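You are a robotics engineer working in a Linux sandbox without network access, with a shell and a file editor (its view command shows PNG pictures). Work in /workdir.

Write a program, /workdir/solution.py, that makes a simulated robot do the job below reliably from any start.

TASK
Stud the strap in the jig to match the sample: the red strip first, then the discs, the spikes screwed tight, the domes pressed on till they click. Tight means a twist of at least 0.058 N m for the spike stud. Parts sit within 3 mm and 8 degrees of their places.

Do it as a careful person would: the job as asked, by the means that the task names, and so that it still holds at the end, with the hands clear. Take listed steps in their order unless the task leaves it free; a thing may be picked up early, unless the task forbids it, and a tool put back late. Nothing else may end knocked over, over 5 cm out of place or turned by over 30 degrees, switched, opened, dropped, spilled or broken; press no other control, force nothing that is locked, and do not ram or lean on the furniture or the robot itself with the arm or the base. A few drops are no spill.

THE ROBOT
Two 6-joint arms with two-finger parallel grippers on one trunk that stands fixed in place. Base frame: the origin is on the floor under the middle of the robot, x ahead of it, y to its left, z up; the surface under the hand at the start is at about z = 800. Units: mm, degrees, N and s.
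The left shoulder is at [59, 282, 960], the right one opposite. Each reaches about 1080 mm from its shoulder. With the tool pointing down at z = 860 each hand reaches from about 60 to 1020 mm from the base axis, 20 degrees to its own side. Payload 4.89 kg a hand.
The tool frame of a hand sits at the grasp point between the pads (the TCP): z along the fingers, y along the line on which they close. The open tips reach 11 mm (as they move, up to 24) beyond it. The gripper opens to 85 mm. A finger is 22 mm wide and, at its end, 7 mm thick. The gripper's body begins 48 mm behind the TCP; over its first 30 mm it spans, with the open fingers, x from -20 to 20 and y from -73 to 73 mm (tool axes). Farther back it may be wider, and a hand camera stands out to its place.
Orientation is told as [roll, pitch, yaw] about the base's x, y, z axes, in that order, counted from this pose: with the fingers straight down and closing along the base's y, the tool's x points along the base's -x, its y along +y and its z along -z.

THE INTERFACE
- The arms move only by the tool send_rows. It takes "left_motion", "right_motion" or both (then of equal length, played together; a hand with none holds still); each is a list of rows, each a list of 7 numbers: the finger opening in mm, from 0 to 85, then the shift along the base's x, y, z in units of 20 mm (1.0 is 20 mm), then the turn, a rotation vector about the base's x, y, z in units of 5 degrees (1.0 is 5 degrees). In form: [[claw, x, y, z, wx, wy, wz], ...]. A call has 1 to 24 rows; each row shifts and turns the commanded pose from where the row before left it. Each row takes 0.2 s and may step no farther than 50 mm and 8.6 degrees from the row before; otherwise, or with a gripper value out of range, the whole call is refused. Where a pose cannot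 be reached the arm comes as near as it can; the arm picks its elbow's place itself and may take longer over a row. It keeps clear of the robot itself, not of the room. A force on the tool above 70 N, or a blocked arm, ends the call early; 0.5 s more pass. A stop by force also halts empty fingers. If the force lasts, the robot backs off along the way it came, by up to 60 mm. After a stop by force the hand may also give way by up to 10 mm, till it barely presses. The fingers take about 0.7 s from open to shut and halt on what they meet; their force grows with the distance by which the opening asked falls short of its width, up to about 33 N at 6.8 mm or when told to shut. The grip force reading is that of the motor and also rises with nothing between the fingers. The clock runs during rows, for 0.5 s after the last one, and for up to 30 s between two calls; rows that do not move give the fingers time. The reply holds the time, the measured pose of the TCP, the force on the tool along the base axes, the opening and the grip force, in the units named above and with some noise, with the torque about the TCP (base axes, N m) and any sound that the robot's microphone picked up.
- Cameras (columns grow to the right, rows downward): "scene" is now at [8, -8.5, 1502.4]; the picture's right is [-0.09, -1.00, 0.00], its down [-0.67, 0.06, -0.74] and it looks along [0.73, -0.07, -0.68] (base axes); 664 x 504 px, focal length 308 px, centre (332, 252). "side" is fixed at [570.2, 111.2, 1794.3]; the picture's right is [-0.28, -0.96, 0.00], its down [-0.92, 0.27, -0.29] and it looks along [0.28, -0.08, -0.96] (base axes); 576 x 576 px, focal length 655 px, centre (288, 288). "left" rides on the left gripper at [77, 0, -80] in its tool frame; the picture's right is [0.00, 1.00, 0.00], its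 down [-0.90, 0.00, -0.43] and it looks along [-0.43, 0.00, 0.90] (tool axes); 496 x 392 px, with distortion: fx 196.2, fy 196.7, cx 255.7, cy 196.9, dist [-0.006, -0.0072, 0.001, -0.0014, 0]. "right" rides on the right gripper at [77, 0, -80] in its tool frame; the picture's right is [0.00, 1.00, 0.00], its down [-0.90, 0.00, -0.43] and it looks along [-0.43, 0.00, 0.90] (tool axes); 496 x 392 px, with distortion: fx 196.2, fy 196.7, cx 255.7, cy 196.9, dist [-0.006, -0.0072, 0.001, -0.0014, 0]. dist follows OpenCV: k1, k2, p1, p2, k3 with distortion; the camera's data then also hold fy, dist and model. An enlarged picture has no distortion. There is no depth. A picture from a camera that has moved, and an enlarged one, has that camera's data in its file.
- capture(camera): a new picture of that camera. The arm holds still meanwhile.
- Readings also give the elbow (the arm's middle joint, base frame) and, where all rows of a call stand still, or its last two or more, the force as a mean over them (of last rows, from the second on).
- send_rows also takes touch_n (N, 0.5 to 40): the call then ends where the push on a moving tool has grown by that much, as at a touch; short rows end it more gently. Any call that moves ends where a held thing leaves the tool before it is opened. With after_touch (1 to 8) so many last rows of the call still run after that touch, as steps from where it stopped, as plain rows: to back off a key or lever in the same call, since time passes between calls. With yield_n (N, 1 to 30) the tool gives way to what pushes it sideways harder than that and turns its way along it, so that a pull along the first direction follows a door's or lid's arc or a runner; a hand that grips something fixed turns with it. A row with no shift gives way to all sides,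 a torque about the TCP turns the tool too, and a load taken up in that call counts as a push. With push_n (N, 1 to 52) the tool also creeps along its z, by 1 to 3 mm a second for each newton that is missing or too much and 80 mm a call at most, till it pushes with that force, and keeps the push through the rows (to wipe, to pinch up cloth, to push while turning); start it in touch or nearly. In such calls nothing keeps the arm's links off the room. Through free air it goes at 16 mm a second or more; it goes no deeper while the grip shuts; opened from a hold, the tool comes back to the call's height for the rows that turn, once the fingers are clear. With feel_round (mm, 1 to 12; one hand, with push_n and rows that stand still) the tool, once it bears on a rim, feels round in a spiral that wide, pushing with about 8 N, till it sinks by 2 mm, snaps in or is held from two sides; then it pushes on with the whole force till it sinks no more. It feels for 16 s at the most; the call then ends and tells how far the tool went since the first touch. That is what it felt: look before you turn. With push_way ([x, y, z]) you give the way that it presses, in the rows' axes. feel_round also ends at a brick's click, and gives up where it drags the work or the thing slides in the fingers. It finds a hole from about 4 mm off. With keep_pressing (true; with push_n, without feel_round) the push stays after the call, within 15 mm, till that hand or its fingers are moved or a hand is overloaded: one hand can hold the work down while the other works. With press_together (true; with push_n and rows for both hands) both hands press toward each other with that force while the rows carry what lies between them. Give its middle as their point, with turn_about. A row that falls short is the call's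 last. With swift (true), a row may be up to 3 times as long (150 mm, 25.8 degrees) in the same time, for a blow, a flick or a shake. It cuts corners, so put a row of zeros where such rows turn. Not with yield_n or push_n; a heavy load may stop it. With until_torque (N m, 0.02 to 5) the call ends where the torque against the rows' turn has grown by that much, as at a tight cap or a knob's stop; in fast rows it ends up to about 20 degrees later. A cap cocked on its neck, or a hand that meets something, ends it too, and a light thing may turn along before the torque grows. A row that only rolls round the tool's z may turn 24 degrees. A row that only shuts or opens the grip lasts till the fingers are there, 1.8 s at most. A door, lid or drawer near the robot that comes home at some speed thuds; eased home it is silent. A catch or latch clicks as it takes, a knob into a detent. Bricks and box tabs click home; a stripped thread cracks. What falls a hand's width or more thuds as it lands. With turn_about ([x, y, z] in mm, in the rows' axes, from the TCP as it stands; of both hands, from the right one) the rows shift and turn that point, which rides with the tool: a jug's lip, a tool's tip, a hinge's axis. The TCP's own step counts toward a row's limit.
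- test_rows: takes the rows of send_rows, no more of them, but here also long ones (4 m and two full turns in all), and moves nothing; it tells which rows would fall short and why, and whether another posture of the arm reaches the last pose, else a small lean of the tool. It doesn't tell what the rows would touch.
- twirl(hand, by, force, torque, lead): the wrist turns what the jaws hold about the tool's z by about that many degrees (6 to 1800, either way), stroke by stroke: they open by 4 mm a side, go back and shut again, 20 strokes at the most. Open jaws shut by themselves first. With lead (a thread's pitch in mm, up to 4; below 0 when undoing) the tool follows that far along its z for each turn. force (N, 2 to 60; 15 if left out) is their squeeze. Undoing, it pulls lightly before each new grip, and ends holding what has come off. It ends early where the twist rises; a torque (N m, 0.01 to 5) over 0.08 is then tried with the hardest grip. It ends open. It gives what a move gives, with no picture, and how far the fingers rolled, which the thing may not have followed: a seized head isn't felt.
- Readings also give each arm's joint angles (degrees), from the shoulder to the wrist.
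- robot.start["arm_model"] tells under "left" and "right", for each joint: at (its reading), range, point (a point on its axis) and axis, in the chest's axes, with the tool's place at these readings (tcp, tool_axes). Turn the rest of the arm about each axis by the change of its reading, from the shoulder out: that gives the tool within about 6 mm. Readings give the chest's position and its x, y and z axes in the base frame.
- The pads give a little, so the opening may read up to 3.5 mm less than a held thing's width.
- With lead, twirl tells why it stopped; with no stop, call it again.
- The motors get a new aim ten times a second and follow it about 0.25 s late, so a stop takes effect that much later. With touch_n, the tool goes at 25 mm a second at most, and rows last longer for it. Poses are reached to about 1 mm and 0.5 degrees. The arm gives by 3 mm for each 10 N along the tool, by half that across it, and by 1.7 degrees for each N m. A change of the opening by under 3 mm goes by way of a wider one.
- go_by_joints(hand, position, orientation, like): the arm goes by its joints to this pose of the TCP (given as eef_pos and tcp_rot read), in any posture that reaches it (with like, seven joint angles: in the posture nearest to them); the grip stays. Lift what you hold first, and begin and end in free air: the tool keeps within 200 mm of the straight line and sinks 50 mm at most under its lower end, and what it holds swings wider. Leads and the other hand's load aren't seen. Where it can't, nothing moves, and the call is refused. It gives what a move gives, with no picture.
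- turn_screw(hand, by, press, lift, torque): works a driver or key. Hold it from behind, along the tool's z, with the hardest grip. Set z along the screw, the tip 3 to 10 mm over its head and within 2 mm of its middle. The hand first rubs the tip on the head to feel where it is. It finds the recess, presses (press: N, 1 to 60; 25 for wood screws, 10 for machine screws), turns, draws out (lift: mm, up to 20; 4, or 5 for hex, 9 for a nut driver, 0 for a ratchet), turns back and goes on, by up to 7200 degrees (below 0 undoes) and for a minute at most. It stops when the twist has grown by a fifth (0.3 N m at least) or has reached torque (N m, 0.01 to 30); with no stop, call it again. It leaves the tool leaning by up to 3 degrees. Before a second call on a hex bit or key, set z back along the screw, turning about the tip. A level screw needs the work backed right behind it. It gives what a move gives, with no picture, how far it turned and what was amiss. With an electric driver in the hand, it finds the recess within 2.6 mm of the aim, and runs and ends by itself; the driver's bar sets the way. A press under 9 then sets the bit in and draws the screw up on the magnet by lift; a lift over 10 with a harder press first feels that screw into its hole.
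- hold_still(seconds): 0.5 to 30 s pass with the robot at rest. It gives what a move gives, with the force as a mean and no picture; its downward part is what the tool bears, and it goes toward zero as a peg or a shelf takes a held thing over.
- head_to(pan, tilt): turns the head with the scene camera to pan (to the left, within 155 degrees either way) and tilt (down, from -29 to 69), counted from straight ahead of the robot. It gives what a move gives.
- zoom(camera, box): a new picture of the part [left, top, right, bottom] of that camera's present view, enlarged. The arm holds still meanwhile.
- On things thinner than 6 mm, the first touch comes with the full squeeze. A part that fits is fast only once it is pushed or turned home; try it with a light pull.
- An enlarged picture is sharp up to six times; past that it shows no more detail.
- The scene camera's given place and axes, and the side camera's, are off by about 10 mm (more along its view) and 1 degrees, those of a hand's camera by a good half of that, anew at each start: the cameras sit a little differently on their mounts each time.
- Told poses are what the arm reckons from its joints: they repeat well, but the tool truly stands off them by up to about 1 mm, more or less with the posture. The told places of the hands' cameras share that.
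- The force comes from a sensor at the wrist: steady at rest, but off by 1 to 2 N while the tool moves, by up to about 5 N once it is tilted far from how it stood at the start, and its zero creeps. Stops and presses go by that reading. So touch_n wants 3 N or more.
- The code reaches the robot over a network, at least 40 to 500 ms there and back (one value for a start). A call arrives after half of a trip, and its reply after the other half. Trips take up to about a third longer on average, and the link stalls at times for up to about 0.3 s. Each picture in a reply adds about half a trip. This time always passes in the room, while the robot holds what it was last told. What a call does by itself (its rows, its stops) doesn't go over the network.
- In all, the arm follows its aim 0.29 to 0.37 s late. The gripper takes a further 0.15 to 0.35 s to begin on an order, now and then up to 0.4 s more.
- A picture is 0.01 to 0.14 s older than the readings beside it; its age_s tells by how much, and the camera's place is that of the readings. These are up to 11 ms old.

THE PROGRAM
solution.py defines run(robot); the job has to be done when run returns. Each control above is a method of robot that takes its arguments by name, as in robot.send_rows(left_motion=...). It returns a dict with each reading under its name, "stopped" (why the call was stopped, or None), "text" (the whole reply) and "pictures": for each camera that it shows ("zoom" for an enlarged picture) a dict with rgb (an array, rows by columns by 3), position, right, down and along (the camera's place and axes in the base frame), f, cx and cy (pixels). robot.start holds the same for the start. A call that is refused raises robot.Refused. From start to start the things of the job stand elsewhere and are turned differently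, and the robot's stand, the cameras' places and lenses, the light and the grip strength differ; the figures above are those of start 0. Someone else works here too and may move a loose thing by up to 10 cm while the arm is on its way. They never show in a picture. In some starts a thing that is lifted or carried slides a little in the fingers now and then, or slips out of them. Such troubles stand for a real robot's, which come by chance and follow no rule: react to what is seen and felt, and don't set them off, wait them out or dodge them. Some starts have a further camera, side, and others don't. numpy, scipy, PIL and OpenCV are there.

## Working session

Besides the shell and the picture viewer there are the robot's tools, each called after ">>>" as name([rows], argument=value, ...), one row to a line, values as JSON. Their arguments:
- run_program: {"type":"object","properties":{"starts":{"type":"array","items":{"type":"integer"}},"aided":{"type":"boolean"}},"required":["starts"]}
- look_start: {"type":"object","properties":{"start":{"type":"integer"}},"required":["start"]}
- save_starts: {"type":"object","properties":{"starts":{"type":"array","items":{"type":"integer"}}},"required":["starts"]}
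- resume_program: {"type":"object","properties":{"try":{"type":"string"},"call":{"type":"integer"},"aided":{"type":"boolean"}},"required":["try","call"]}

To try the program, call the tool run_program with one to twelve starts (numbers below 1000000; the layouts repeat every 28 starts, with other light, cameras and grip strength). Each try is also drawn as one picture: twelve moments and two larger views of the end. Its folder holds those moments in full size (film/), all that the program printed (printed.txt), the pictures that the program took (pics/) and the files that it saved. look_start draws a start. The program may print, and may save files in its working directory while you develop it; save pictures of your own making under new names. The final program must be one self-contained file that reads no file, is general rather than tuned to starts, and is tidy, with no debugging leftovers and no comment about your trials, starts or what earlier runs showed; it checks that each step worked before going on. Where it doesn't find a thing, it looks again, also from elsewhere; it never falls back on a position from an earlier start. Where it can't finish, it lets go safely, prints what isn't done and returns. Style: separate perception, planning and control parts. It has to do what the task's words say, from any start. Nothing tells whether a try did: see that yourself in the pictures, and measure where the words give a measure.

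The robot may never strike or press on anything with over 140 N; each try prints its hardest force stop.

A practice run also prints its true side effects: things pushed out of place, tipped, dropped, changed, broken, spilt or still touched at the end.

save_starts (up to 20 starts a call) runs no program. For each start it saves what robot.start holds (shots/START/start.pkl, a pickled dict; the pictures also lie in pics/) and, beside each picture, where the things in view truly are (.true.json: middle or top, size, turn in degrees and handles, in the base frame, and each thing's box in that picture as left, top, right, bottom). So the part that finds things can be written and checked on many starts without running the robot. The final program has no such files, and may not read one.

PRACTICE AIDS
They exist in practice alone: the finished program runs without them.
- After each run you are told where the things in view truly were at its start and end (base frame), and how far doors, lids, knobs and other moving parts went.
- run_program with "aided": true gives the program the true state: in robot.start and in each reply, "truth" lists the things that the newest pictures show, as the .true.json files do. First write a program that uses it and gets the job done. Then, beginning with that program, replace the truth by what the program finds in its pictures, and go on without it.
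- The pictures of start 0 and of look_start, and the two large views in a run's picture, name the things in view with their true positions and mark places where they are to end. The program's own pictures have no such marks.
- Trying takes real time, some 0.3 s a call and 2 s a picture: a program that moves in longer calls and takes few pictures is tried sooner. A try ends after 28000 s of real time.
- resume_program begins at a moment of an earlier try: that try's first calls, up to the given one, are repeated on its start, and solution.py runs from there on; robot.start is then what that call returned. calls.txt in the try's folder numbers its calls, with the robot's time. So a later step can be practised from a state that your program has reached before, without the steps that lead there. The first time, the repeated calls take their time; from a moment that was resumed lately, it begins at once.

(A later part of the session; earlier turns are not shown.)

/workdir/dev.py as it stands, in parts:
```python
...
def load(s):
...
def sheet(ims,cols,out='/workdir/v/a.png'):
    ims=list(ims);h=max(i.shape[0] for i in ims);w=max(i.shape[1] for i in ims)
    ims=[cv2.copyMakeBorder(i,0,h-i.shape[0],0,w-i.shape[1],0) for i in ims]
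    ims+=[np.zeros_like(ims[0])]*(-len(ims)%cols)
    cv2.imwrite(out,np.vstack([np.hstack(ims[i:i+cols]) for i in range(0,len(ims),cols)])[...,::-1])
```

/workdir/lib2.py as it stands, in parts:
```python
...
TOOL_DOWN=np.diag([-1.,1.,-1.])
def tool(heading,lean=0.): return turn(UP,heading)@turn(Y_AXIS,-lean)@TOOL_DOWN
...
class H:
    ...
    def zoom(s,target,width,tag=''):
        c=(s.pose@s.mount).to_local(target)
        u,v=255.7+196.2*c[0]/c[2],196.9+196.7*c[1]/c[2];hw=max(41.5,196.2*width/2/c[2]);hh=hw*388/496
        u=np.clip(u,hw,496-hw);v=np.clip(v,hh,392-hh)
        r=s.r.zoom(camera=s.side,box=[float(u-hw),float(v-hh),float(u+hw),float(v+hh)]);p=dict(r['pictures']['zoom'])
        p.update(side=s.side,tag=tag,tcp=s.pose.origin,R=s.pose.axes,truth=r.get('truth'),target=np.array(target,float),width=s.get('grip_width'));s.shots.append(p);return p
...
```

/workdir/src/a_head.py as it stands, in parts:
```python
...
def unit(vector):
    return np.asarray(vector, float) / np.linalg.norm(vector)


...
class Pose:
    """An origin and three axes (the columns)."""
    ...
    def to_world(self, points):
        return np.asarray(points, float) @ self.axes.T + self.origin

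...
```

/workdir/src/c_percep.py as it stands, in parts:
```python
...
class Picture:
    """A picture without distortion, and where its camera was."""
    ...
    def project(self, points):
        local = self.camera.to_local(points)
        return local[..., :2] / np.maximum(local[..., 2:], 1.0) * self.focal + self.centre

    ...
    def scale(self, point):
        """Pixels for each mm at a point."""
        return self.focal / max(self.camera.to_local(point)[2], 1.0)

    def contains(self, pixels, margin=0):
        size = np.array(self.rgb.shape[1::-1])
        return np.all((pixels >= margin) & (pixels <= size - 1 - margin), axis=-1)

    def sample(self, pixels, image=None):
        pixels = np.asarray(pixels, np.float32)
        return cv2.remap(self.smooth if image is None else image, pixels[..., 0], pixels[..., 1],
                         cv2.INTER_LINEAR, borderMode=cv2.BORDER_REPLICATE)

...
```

>>> run_program(starts=[3,14], aided=true)

```text
start 3: the program ran to its end; ended at 112 s after 87 calls; force stops 0; side effects: none; picture: runs/016_start3/film.png
truly, at the start (base frame, mm): red leather strip middle [535.0, 90.0, 818.0], turned -90.0 degrees; brass concho disc middle [575.0, 290.0, 819.0], turned 90.0 degrees; teal concho disc middle [575.0, 350.0, 819.0], turned 90.0 degrees; teal concho disc middle [650.0, 290.0, 819.0], turned 90.0 degrees; brass concho disc middle [650.0, 350.0, 819.0], turned 90.0 degrees; spike stud middle [686.0, -128.0, 822.0], turned -163.0 degrees; spike stud middle [692.0, -180.0, 822.0], turned -44.0 degrees; spike stud middle [589.0, -90.0, 822.0], turned 110.0 degrees; spike stud middle [630.0, -210.0, 822.0], turned 135.0 degrees; dome stud middle [592.0, -245.0, 808.0], turned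 -20.0 degrees; dome stud middle [745.0, -204.0, 807.0], turned -91.0 degrees; dome stud middle [600.0, -176.0, 816.0], turned 160.0 degrees; waist strap middle [615.0, 90.0, 817.0], turned -90.0 degrees; studding board middle [615.0, 90.0, 810.0], turned -90.0 degrees; sample card middle [695.0, 90.0, 828.0], turned -90.0 degrees; iron pattern weight middle [540.0, 450.0, 824.0], turned 90.0 degrees
truly, at the end (base frame, mm): red leather strip middle [535.0, 89.0, 818.0], turned -90.0 degrees; brass concho disc middle [575.0, 286.0, 819.0], turned 90.0 degrees; teal concho disc middle [575.0, 346.0, 819.0], turned 90.0 degrees; teal concho disc middle [650.0, 286.0, 819.0], turned 90.0 degrees; brass concho disc middle [650.0, 346.0, 819.0], turned 90.0 degrees; spike stud middle [687.0, -129.0, 822.0], turned -163.0 degrees; spike stud middle [693.0, -181.0, 822.0], turned -44.0 degrees; spike stud middle [636.0, -4.0, 818.0], turned 124.0 degrees; spike stud middle [631.0, -212.0, 822.0], turned 135.0 degrees; dome stud middle [592.0, -245.0, 808.0], turned -20.0 degrees; dome stud middle [745.0, -204.0, 807.0], turned -91.0 degrees; dome stud middle [601.0, -178.0, 816.0], turned 160.0 degrees; waist strap middle [615.0, 87.0, 817.0], turned -90.0 degrees; studding board middle [615.0, 87.0, 810.0], turned -90.0 degrees; sample card middle [695.0, 89.0, 828.0], turned -90.0 degrees; iron pattern weight middle [540.0, 450.0, 824.0], turned 90.0 degrees
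2.4 40.5 |  | 
down (0, -2) [615.1 -14.1 851.9] t 69.3 [614.9, -14.3, 850.1] [0.1, 0.3, 0.0] F [0.1, -3.7, 1.9] T [-0.02, 0.07, -0.02] g 12.4 40.3 | stopped in row 5 (right hand): TOUCH | 
   truth {'name': 'spike stud', 'centre': [615.0, -14.0, 837.0], 'yaw': 109.0, 'tilt': 0, 'foot_top_z': [824.0, 850.0]}
   truth {'name': 'waist strap', 'centre': [615.0, 87.0, 817.0], 'yaw': -90.0, 'tilt': 0, 'foot_top_z': [809.0, 825.0]}
up t 70.6 [615.1, -13.3, 853.0] [0.2, 0.3, 0.0] F [0.3, 0.3, 0.3] T [-0.04, 0.06, 0.02] g 12.4 40.8 |  | 
down (0, -3) [615.1 -15.2 852.1] t 73.2 [615.2, -14.9, 850.2] [0.2, 0.2, 0.0] F [0.0, 0.7, 1.9] T [-0.12, 0.05, -0.01] g 12.4 40.9 | stopped in row 5 (right hand): TOUCH | 
   truth {'name': 'spike stud', 'centre': [615.0, -15.0, 837.0], 'yaw': 109.0, 'tilt': 1, 'foot_top_z': [824.0, 850.0]}
   truth {'name': 'waist strap', 'centre': [615.0, 87.0, 817.0], 'yaw': -90.0, 'tilt': 0, 'foot_top_z': [809.0, 825.0]}
up t 74.5 [614.9, -15.0, 853.3] [0.2, 0.3, 0.0] F [0.7, 0.3, 0.3] T [-0.04, 0.11, 0.0] g 12.4 40.9 |  | 
down t 77.1 [614.9, -11.6, 851.0] [0.3, -0.2, 0.0] F [0.2, -0.7, 1.0] T [0.1, 0.04, 0.0] g 12.4 40.6 | stopped in row 4 (right hand): TOUCH | 
   truth {'name': 'spike stud', 'centre': [634.0, -3.0, 818.0], 'yaw': 128.0, 'tilt': 107, 'foot_top_z': [807.0, 829.0]}
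leaned t 85.0 [613.6, -11.9, 851.1] [0.5, 2.5, -174.6] F [-0.2, -0.5, 0.7] T [0.07, 0.01, 0.0] g 22.1 0.1 |  | 
turn t 90.0 [614.2, -12.0, 851.2] [1.8, 1.8, -134.3] F [-0.3, -0.9, 0.3] T [0.12, -0.02, 0.01] g 6.3 0.1 |  | 
   truth {'name': 'spike stud', 'centre': [636.0, -5.0, 818.0], 'yaw': 124.0, 'tilt': 108, 'foot_top_z': [807.0, 829.0]}
   truth {'name': 'waist strap', 'centre': [615.0, 87.0, 817.0], 'yaw': -90.0, 'tilt': 0, 'foot_top_z': [809.0, 825.0]}
turn t 98.7 [613.7, -11.8, 851.2] [1.7, 1.8, -134.5] F [0.6, -0.5, 0.3] T [0.06, 0.11, 0.01] g 7.1 0.0 |  | 
   truth {'name': 'spike stud', 'centre': [636.0, -4.0, 818.0], 'yaw': 124.0, 'tilt': 107, 'foot_top_z': [807.0, 829.0]}
   truth {'name': 'waist strap', 'centre': [615.0, 87.0, 817.0], 'yaw': -90.0, 'tilt': 0, 'foot_top_z': [809.0, 825.0]}
turn t 107.9 [613.9, -11.7, 851.2] [1.9, 1.8, -134.7] F [0.9, -1.2, 0.8] T [0.17, 0.16, 0.0] g 8.0 0.1 |  | 
   truth {'name': 'spike stud', 'centre': [636.0, -4.0, 818.0], 'yaw': 124.0, 'tilt': 107, 'foot_top_z': [807.0, 829.0]}
   truth {'name': 'waist strap', 'centre': [615.0, 87.0, 817.0], 'yaw': -90.0, 'tilt': 0, 'foot_top_z': [809.0, 825.0]}
248.45740699768066

start 14: the program ran to its end; ended at 63 s after 39 calls; force stops 0; side effects: none; picture: runs/016_start14/film.png
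truly, at the start (base frame, mm): red leather strip middle [485.0, 40.0, 818.0], turned -90.0 degrees; brass concho disc middle [525.0, 240.0, 819.0], turned 90.0 degrees; teal concho disc middle [525.0, 300.0, 819.0], turned 90.0 degrees; teal concho disc middle [600.0, 240.0, 819.0], turned 90.0 degrees; brass concho disc middle [600.0, 300.0, 819.0], turned 90.0 degrees; spike stud middle [679.0, -295.0, 813.0], turned 106.0 degrees; spike stud middle [485.0, -245.0, 822.0], turned 34.0 degrees; spike stud middle [681.0, -187.0, 822.0], turned -31.0 degrees; spike stud middle [530.0, -224.0, 822.0], turned 135.0 degrees; dome stud middle [568.0, -234.0, 816.0], turned 29.0 degrees; dome stud middle [678.0, -133.0, 816.0], turned -87.0 degrees; dome stud middle [495.0, -149.0, 816.0], turned 27.0 degrees; rubber stamp middle [680.0, 410.0, 839.0], turned 115.0 degrees; iron pattern weight middle [490.0, 400.0, 824.0], turned 90.0 degrees; iron pattern weight middle [565.0, 445.0, 824.0], turned 90.0 degrees; waist strap middle [565.0, 40.0, 817.0], turned -90.0 degrees
truly, at the end (base frame, mm): red leather strip middle [425.0, 40.0, 801.0], turned -90.0 degrees; brass concho disc middle [528.0, 240.0, 819.0], turned 89.0 degrees; teal concho disc middle [528.0, 300.0, 819.0], turned 90.0 degrees; teal concho disc middle [603.0, 240.0, 819.0], turned 90.0 degrees; brass concho disc middle [603.0, 300.0, 819.0], turned 90.0 degrees; spike stud middle [679.0, -295.0, 813.0], turned 106.0 degrees; spike stud middle [488.0, -245.0, 822.0], turned 34.0 degrees; spike stud middle [684.0, -187.0, 822.0], turned -31.0 degrees; spike stud middle [533.0, -224.0, 822.0], turned 135.0 degrees; dome stud middle [571.0, -234.0, 816.0], turned 29.0 degrees; dome stud middle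 [681.0, -133.0, 816.0], turned -87.0 degrees; dome stud middle [498.0, -149.0, 816.0], turned 27.0 degrees; waist strap middle [568.0, 40.0, 817.0], turned -90.0 degrees; sample card middle [648.0, 40.0, 828.0], turned -90.0 degrees; studding board middle [568.0, 40.0, 810.0], turned -90.0 degrees; rubber stamp middle [680.0, 410.0, 839.0], turned 115.0 degrees
board -40 180 9.6
rail -30 50 3.5
strap -12 50 3.6
clamp 0 152 8.6
card 58 20 1.7
```

```bash
cd /workdir; cat runs/016_start14/printed.txt | cut -c1-200;  sed -e 's/stopped in row//' -e 's/(right hand)//' -e "s/'name': //" -e "s/'centre': //" runs/016_start3/printed.txt | grep -v '^up' | cut -c1-200
```

```text
board -40 180 9.6
rail -30 50 3.5
strap -12 50 3.6
clamp 0 152 8.6
card 58 20 1.7
down (4, 0) [619.1 -12.  851.8] t 13.4 [619.3, -12.5, 851.1] [-0.1, 0.2, 0.0] F [0.2, -0.5, 0.8] T [0.08, 0.05, -0.01] g 12.4 41.2 |  4 : TOUCH | 
   truth {'spike stud', [620.0, -12.0, 838.0], 'yaw': 110.0, 'tilt': 0, 'foot_top_z': [825.0, 851.0]}
   truth {'waist strap', [615.0, 90.0, 817.0], 'yaw': -90.0, 'tilt': 0, 'foot_top_z': [809.0, 825.0]}
down (3, 0) [618.2 -12.3 852.3] t 19.8 [618.2, -12.3, 851.2] [-0.1, 0.2, 0.0] F [0.4, 0.2, 1.2] T [-0.03, 0.06, 0.01] g 12.4 40.7 |  4 : TOUCH | 
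   truth {'spike stud', [619.0, -12.0, 838.0], 'yaw': 110.0, 'tilt': 0, 'foot_top_z': [825.0, 851.0]}
   truth {'waist strap', [615.0, 90.0, 817.0], 'yaw': -90.0, 'tilt': 0, 'foot_top_z': [809.0, 825.0]}
down (2, 0) [617.3 -12.4 852.1] t 23.6 [617.3, -12.5, 851.2] [-0.1, 0.2, 0.0] F [1.0, -0.2, 1.6] T [0.03, 0.14, -0.01] g 12.4 40.5 |  4 : TOUCH | 
   truth {'spike stud', [618.0, -12.0, 838.0], 'yaw': 110.0, 'tilt': 0, 'foot_top_z': [825.0, 851.0]}
   truth {'waist strap', [615.0, 90.0, 817.0], 'yaw': -90.0, 'tilt': 0, 'foot_top_z': [809.0, 825.0]}
down (1, 0) [615.8 -12.4 851.8] t 27.3 [615.2, -12.3, 850.3] [-0.1, 0.2, 0.0] F [-0.1, 0.0, 0.9] T [0.01, 0.09, 0.01] g 12.4 41.3 |  4 : TOUCH | 
   truth {'spike stud', [616.0, -12.0, 837.0], 'yaw': 109.0, 'tilt': 0, 'foot_top_z': [824.0, 850.0]}
   truth {'waist strap', [616.0, 90.0, 817.0], 'yaw': -90.0, 'tilt': 0, 'foot_top_z': [809.0, 826.0]}
down (0, 0) [614.5 -12.5 852.6] t 32.5 [614.4, -12.2, 850.1] [-0.1, 0.0, 0.0] F [0.0, -0.8, 1.1] T [0.12, 0.0, 0.01] g 12.4 41.1 |  5 : TOUCH | 
   truth {'spike stud', [615.0, -12.0, 837.0], 'yaw': 109.0, 'tilt': 0, 'foot_top_z': [824.0, 850.0]}
   truth {'waist strap', [615.0, 90.0, 817.0], 'yaw': -90.0, 'tilt': 0, 'foot_top_z': [809.0, 825.0]}
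down (-1, 0) [613.5 -12.3 852.2] t 37.9 [614.3, -12.3, 850.2] [-0.1, -0.1, 0.0] F [0.5, -0.1, 0.6] T [0.02, 0.03, -0.01] g 12.4 40.5 |  6 : TOUCH | 
   truth {'spike stud', [615.0, -12.0, 837.0], 'yaw': 109.0, 'tilt': 0, 'foot_top_z': [824.0, 850.0]}
   truth {'waist strap', [615.0, 90.0, 817.0], 'yaw': -90.0, 'tilt': 0, 'foot_top_z': [809.0, 825.0]}
down (-2, 0) [613.5 -12.4 852.2] t 43.4 [613.6, -12.2, 850.4] [-0.1, -0.2, 0.0] F [3.3, -0.3, 1.6] T [0.07, 0.03, 0.0] g 12.4 40.7 |  6 : TOUCH | 
   truth {'spike stud', [614.0, -12.0, 837.0], 'yaw': 109.0, 'tilt': 0, 'foot_top_z': [824.0, 850.0]}
   truth {'waist strap', [615.0, 90.0, 817.0], 'yaw': -90.0, 'tilt': 1, 'foot_top_z': [809.0, 826.0]}
down (-3, 0) [612.4 -12.3 852.4] t 47.4 [613.2, -12.3, 850.3] [-0.1, -0.1, 0.0] F [1.3, -0.2, 1.4] T [0.03, 0.04, 0.01] g 12.4 40.4 |  5 : TOUCH | 
   truth {'spike stud', [614.0, -12.0, 837.0], 'yaw': 109.0, 'tilt': 0, 'foot_top_z': [824.0, 850.0]}
   truth {'waist strap', [614.0, 90.0, 817.0], 'yaw': -90.0, 'tilt': 0, 'foot_top_z': [809.0, 825.0]}
down (0, 3) [615.3  -9.  852.1] t 51.4 [615.3, -8.0, 851.0] [-0.1, -0.1, 0.0] F [0.4, -0.4, 1.0] T [0.06, 0.06, 0.0] g 12.4 40.8 |  5 : TOUCH | 
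   truth {'spike stud', [616.0, -8.0, 838.0], 'yaw': 109.0, 'tilt': 0, 'foot_top_z': [825.0, 851.0]}
   truth {'waist strap', [614.0, 90.0, 817.0], 'yaw': -90.0, 'tilt': 0, 'foot_top_z': [809.0, 825.0]}
down (0, 2) [615.3 -10.4 852.2] t 55.2 [615.4, -10.2, 851.1] [-0.1, -0.1, 0.0] F [0.2, -0.4, 0.1] T [0.06, 0.02, 0.0] g 12.4 40.9 |  4 : TOUCH | 
   truth {'spike stud', [616.0, -10.0, 838.0], 'yaw': 109.0, 'tilt': 0, 'foot_top_z': [825.0, 851.0]}
   truth {'waist strap', [614.0, 90.0, 817.0], 'yaw': -90.0, 'tilt': 0, 'foot_top_z': [809.0, 825.0]}
down (0, 1) [614.8 -11.1 851.9] t 60.2 [614.8, -11.3, 850.0] [-0.2, 0.1, 0.0] F [0.8, -0.1, 1.3] T [0.0, 0.12, 0.0] g 12.4 41.0 |  4 : TOUCH | 
   truth {'spike stud', [615.0, -12.0, 837.0], 'yaw': 109.0, 'tilt': 0, 'foot_top_z': [824.0, 850.0]}
   truth {'waist strap', [615.0, 90.0, 817.0], 'yaw': -90.0, 'tilt': 0, 'foot_top_z': [809.0, 825.0]}
down (0, -1) [614.9 -12.5 851.9] t 64.2 [615.0, -12.5, 850.2] [0.2, 0.2, 0.0] F [0.3, -0.3, 0.5] T [0.05, 0.06, 0.01] g 12.4 40.9 |  5 : TOUCH | 
   truth {'spike stud', [615.0, -13.0, 837.0], 'yaw': 109.0, 'tilt': 0, 'foot_top_z': [824.0, 850.0]}
   truth {'waist strap', [615.0, 89.0, 817.0], 'yaw': -90.0, 'tilt': 0, 'foot_top_z': [809.0, 825.0]}
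down (0, -2) [615.1 -14.1 851.9] t 69.3 [614.9, -14.3, 850.1] [0.1, 0.3, 0.0] F [0.1, -3.7, 1.9] T [-0.02, 0.07, -0.02] g 12.4 40.3 |  5 : TOUCH | 
   truth {'spike stud', [615.0, -14.0, 837.0], 'yaw': 109.0, 'tilt': 0, 'foot_top_z': [824.0, 850.0]}
   truth {'waist strap', [615.0, 87.0, 817.0], 'yaw': -90.0, 'tilt': 0, 'foot_top_z': [809.0, 825.0]}
down (0, -3) [615.1 -15.2 852.1] t 73.2 [615.2, -14.9, 850.2] [0.2, 0.2, 0.0] F [0.0, 0.7, 1.9] T [-0.12, 0.05, -0.01] g 12.4 40.9 |  5 : TOUCH | 
   truth {'spike stud', [615.0, -15.0, 837.0], 'yaw': 109.0, 'tilt': 1, 'foot_top_z': [824.0, 850.0]}
   truth {'waist strap', [615.0, 87.0, 817.0], 'yaw': -90.0, 'tilt': 0, 'foot_top_z': [809.0, 825.0]}
down t 77.1 [614.9, -11.6, 851.0] [0.3, -0.2, 0.0] F [0.2, -0.7, 1.0] T [0.1, 0.04, 0.0] g 12.4 40.6 |  4 : TOUCH | 
   truth {'spike stud', [634.0, -3.0, 818.0], 'yaw': 128.0, 'tilt': 107, 'foot_top_z': [807.0, 829.0]}
leaned t 85.0 [613.6, -11.9, 851.1] [0.5, 2.5, -174.6] F [-0.2, -0.5, 0.7] T [0.07, 0.01, 0.0] g 22.1 0.1 |  | 
turn t 90.0 [614.2, -12.0, 851.2] [1.8, 1.8, -134.3] F [-0.3, -0.9, 0.3] T [0.12, -0.02, 0.01] g 6.3 0.1 |  | 
   truth {'spike stud', [636.0, -5.0, 818.0], 'yaw': 124.0, 'tilt': 108, 'foot_top_z': [807.0, 829.0]}
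   truth {'waist strap', [615.0, 87.0, 817.0], 'yaw': -90.0, 'tilt': 0, 'foot_top_z': [809.0, 825.0]}
turn t 98.7 [613.7, -11.8, 851.2] [1.7, 1.8, -134.5] F [0.6, -0.5, 0.3] T [0.06, 0.11, 0.01] g 7.1 0.0 |  | 
   truth {'spike stud', [636.0, -4.0, 818.0], 'yaw': 124.0, 'tilt': 107, 'foot_top_z': [807.0, 829.0]}
   truth {'waist strap', [615.0, 87.0, 817.0], 'yaw': -90.0, 'tilt': 0, 'foot_top_z': [809.0, 825.0]}
turn t 107.9 [613.9, -11.7, 851.2] [1.9, 1.8, -134.7] F [0.9, -1.2, 0.8] T [0.17, 0.16, 0.0] g 8.0 0.1 |  | 
   truth {'spike stud', [636.0, -4.0, 818.0], 'yaw': 124.0, 'tilt': 107, 'foot_top_z': [807.0, 829.0]}
   truth {'waist strap', [615.0, 87.0, 817.0], 'yaw': -90.0, 'tilt': 0, 'foot_top_z': [809.0, 825.0]}
248.45740699768066
```

```bash
cd /workdir && cat > t8.py <<'EOF'
from dev import *
D=pickle.load(open('runs/016_start14/shots.pkl','rb'))
ims=[]
B=Pose(np.array([568,40,809.]),np.column_stack([Y_AXIS,-X_AXIS,UP]))
sheet([p['rgb'] for p in D['shots']]+[cv2.imread(sorted(glob.glob('runs/016_start14/pics/*zoom.png'))[-1])[:388,:496,::-1]],3)
D=load(3)
rows=[]
for p,z in zip([D['pics']('strip')[0],D['pics']('strip')[2],D['pics']('sample')[0],D['pics']('sample')[1]],(4,4,4,4)):
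    e,n=np.meshgrid(np.arange(-180,180,.25),np.arange(40,-125,-.25))
    P=D['board'].to_world(np.dstack([e,n,np.full_like(e,z)]));im=p.sample(p.project(P),p.rgb).copy()
    for k in range(-180,180,20): cv2.line(im,((k+180)*4,0),((k+180)*4,12),(0,255,0));cv2.putText(im,str(k),((k+180)*4,22),0,.4,(0,255,0))
    for k in range(-120,40,10): cv2.line(im,(0,(40-k)*4),(12,(40-k)*4),(0,255,0));cv2.putText(im,str(k),(14,(40-k)*4+4),0,.4,(0,255,0))
    rows.append(im)
sheet([rows[0][:330],rows[2][330:]],1,'v/b.png')
EOF
python t8.py
```

```text
(no output)
```

View /workdir/v/a.png

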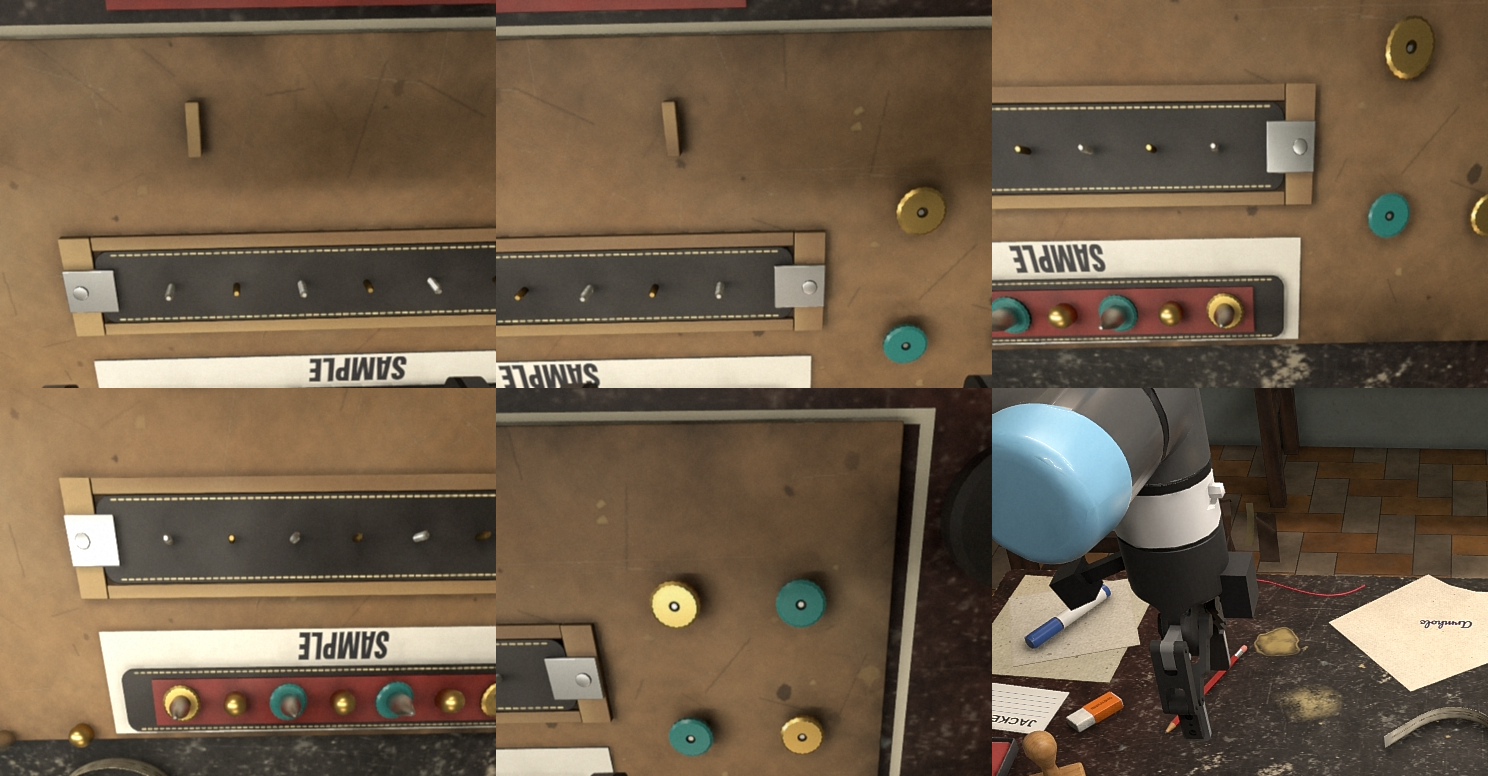

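View /workdir/v/b.png

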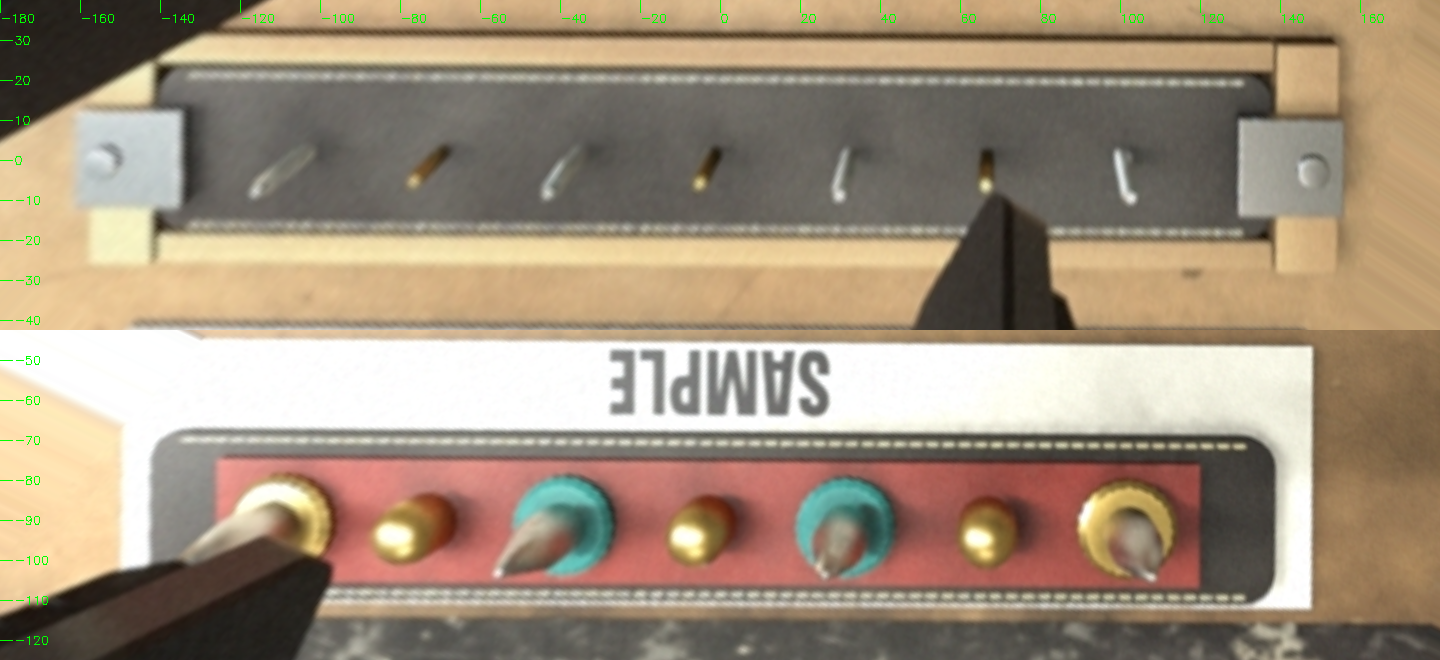

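```bash
cd /workdir && cat > t9.py <<'EOF'
from lib2 import *
import json
def box(x,y,z): return np.array(list(itertools.product(x,y,z)),float)
boxes=[box((-11,11),(42.5,50),(-26,11)),box((-11,11),(-50,-42.5),(-26,11)),box((-20,20),(-73,73),(-78,-48)),box((-62,-36),(-20,20),(-140,-96)),box((64,98),(-15,15),(-108,-76))]
ims=[]
def over(p,T,k=1):
    q=Picture(p);c=q.project(T.to_world([0,0,-70]));h=130*q.scale(T.origin);k=480/(2*h);M=np.array([[k,0,240-k*c[0]],[0,k,240-k*c[1]]])
    im=cv2.warpAffine((255*(q.rgb/255.)**.55).astype(np.uint8),M,(480,480),flags=cv2.INTER_CUBIC)
    for b in boxes:
        u=q.project(T.to_world(b))*k+M[:,2]
        for i in range(8):
            for j in range(i):
                if bin(i^j).count('1')==1: cv2.line(im,tuple(u[i].astype(int)),tuple(u[j].astype(int)),(0,255,0),1)
    ims.append(im)
f=sorted(glob.glob('runs/016_start14/pics/*zoom.png'))[-1];j=json.load(open(f[:-3]+'json'));print(j.keys())
j['rgb']=cv2.imread(f)[...,::-1]
over(j,P(600,200,1000,tool(-90)))
for s in range(28):
    st=pickle.load(open(f'shots/{s}/start.pkl','rb'))
    if 'side' in st['pictures']:
        for k in('left','right'):
            T=Pose(np.array(st[k+'_eef_pos']),Rotation.from_euler('xyz',st[k+'_tcp_rot'],degrees=True).as_matrix()@TOOL_DOWN)
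            q=Picture(st['pictures']['side'])
            if q.contains(q.project(T.to_world([0,0,-110])),60) and abs(unit(T.origin-q.camera.origin)[1])>.6 and len(ims)<6: over(st['pictures']['side'],T)
sheet(ims,3)
EOF
python t9.py
```

```text
dict_keys(['position', 'right', 'down', 'along', 'f', 'cx', 'cy', 'age_s'])
```

View /workdir/v/a.png

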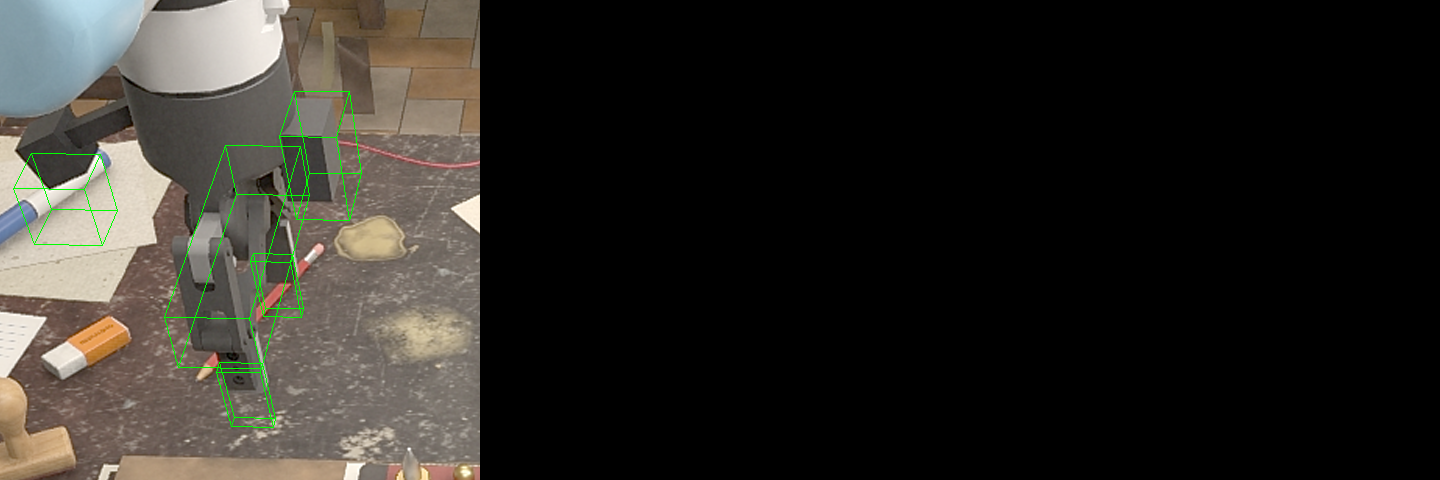

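```bash
cd /workdir && for r in 006_start0 007_start0 008_start0 009_start0; do echo == $r; wc -l runs/$r/printed.txt; done; head -70 runs/008_start0/printed.txt | cut -c1-110; echo; head -60 runs/009_start0/printed.txt | cut -c1-110
```

```text
== 006_start0
23 runs/006_start0/printed.txt
== 007_start0
75 runs/007_start0/printed.txt
== 008_start0
15 runs/008_start0/printed.txt
== 009_start0
42 runs/009_start0/printed.txt
Traceback (most recent call last):
  File "solution.py", line 5, in run
    g=Rig(robot);o,e,n=board_frame(robot.start)
                       ~~~~~~~~~~~^^^^^^^^^^^^^
  File "/workdir/lib1.py", line 32, in board_frame
    t=things(start,'red leather')[0];c=np.array(t['centre']);d=np.mean([x['centre'] for x in things(start,'con
      ~~~~~~^^^^^^^^^^^^^^^^^^^^^
  File "/workdir/lib1.py", line 30, in things
    def things(r,name): return [t for t in r['truth'] if name in t['name']] if isinstance(r['truth'],list) els
                                                                                          ~^^^^^^^^^
KeyError: 'truth'

move [0.58 0.69 0.14] [-0.1 -0.1  0. ]
move [0.46 0.13 1.21] [0.1 0.1 0. ]
move [ 0.27  0.48 -0.06] [0. 0. 0.]
move [0.1  0.43 0.51] [0. 0. 0.]
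move [0.4  0.24 0.59] [-0.05 -0.06  0.18]
move [0.86 0.49 0.21] [ 0.13 -0.03  0.3 ]
move [ 0.92  0.09 -0.48] [ 0.15  0.24 -0.22]
move [0.33 0.02 0.72] [-0.17 -0.1  -0.32]
ramp 0
[[ 1.   1.   1.   1.9  2.   2.   2.   2.8  2.8  2.8  2.8  2.8  2.8  2.   2.   2.   2.   0.9]
 [ 0.2  0.2  0.2  0.   0.   0.   0.  -0.1 -0.1 -0.1 -0.1 -0.1 -0.1 -0.1  0.   0.   0.   0. ]
 [-0.2 -0.1 -0.1 -0.4 -0.2 -0.2 -0.2 -0.6 -0.4 -0.5 -0.4 -0.4 -0.4 -0.2 -0.5 -0.4 -0.4 -0.3]]
ramp 1
[[ 0.1  0.1  0.2  0.2  0.2  0.2  0.4  0.4  0.3  0.4  0.3  0.2  0.3  0.2 -0.1  0.   0.  -0.1]
 [ 0.1  0.1  1.1  1.   1.   1.   2.   1.9  1.9  3.1  3.1  1.9  2.   2.   1.   1.1  1.1  0. ]
 [-0.2 -0.2 -0.1 -0.1 -0.1 -0.1  0.2  0.1  0.1 -0.1  0.   0.   0.   0.   0.1  0.1  0.1  0. ]]
ramp 2
[[ 0.1  0.1  0.1  0.2  0.2  0.2  0.4  0.4  0.4  0.4  0.4  0.4  0.4  0.4  0.4  0.4  0.4  0.1]
 [ 0.1  0.1  0.1  0.1  0.1  0.1  0.1  0.1  0.1  0.1  0.1  0.1  0.1  0.2  0.2  0.1  0.2 -0.2]
 [ 0.   0.   0.   1.3  1.2  1.2  2.1  2.   2.1  2.1  2.1  2.1  2.1  1.1  1.2  1.2  1.2  0.1]]
rot 1
[[ 0.  -0.1  0.   0.   0.   0.   0.2  0.1  0.1  0.1]
 [ 0.   0.  -0.1 -0.1 -0.1 -0.1  0.  -0.1 -0.1 -0.1]
 [ 0.1 -0.1  0.1  0.1  0.1  0.1  0.2  0.1  0.1  0.1]
 [ 0.1  0.2  0.2  0.2  0.2  0.2  0.2  0.2  0.2  0.2]
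 [-0.1  0.4  0.4  0.4  0.4  0.4  0.9  0.9  0.9  0.9]
 [ 0.   0.   0.   0.   0.   0.   0.   0.   0.   0. ]]
rot 2
[[0.  0.  0.1 0.1 0.1 0.1 0.1 0.1 0.1 0.1]
 [0.  0.  0.  0.  0.  0.  0.  0.  0.  0. ]
 [0.  0.  0.  0.  0.  0.  0.  0.1 0.  0.1]
 [0.2 0.2 0.2 0.2 0.2 0.2 0.2 0.2 0.2 0.2]
 [0.9 0.9 1.4 1.4 1.4 1.4 1.4 1.4 1.4 1.4]
 [0.  0.  0.6 0.5 0.5 0.5 1.  1.  1.  1. ]]
hop
[[ 0.4  0.6  1.2  1.4  1.4  1.4  2.6  2.5  2.6  2.7]
 [ 1.3  1.2  1.2  2.3  2.3  2.1  3.1  2.9  3.   3.9]
 [ 0.3  0.4  0.4 -0.2  0.1  0.6 -0.1  0.1  0.2 -0.2]]
side hop
[[ 0.4  1.6  1.5  1.7  1.9  2.4  2.6  2.6  3.1  3.5]
 [-0.1  1.   1.1  1.2  1.5  1.2  2.3  2.2  2.4  3.2]
 [ 0.2  0.4  0.4  0.3  0.2  0.  -0.2  0.   0.   0.2]]
```

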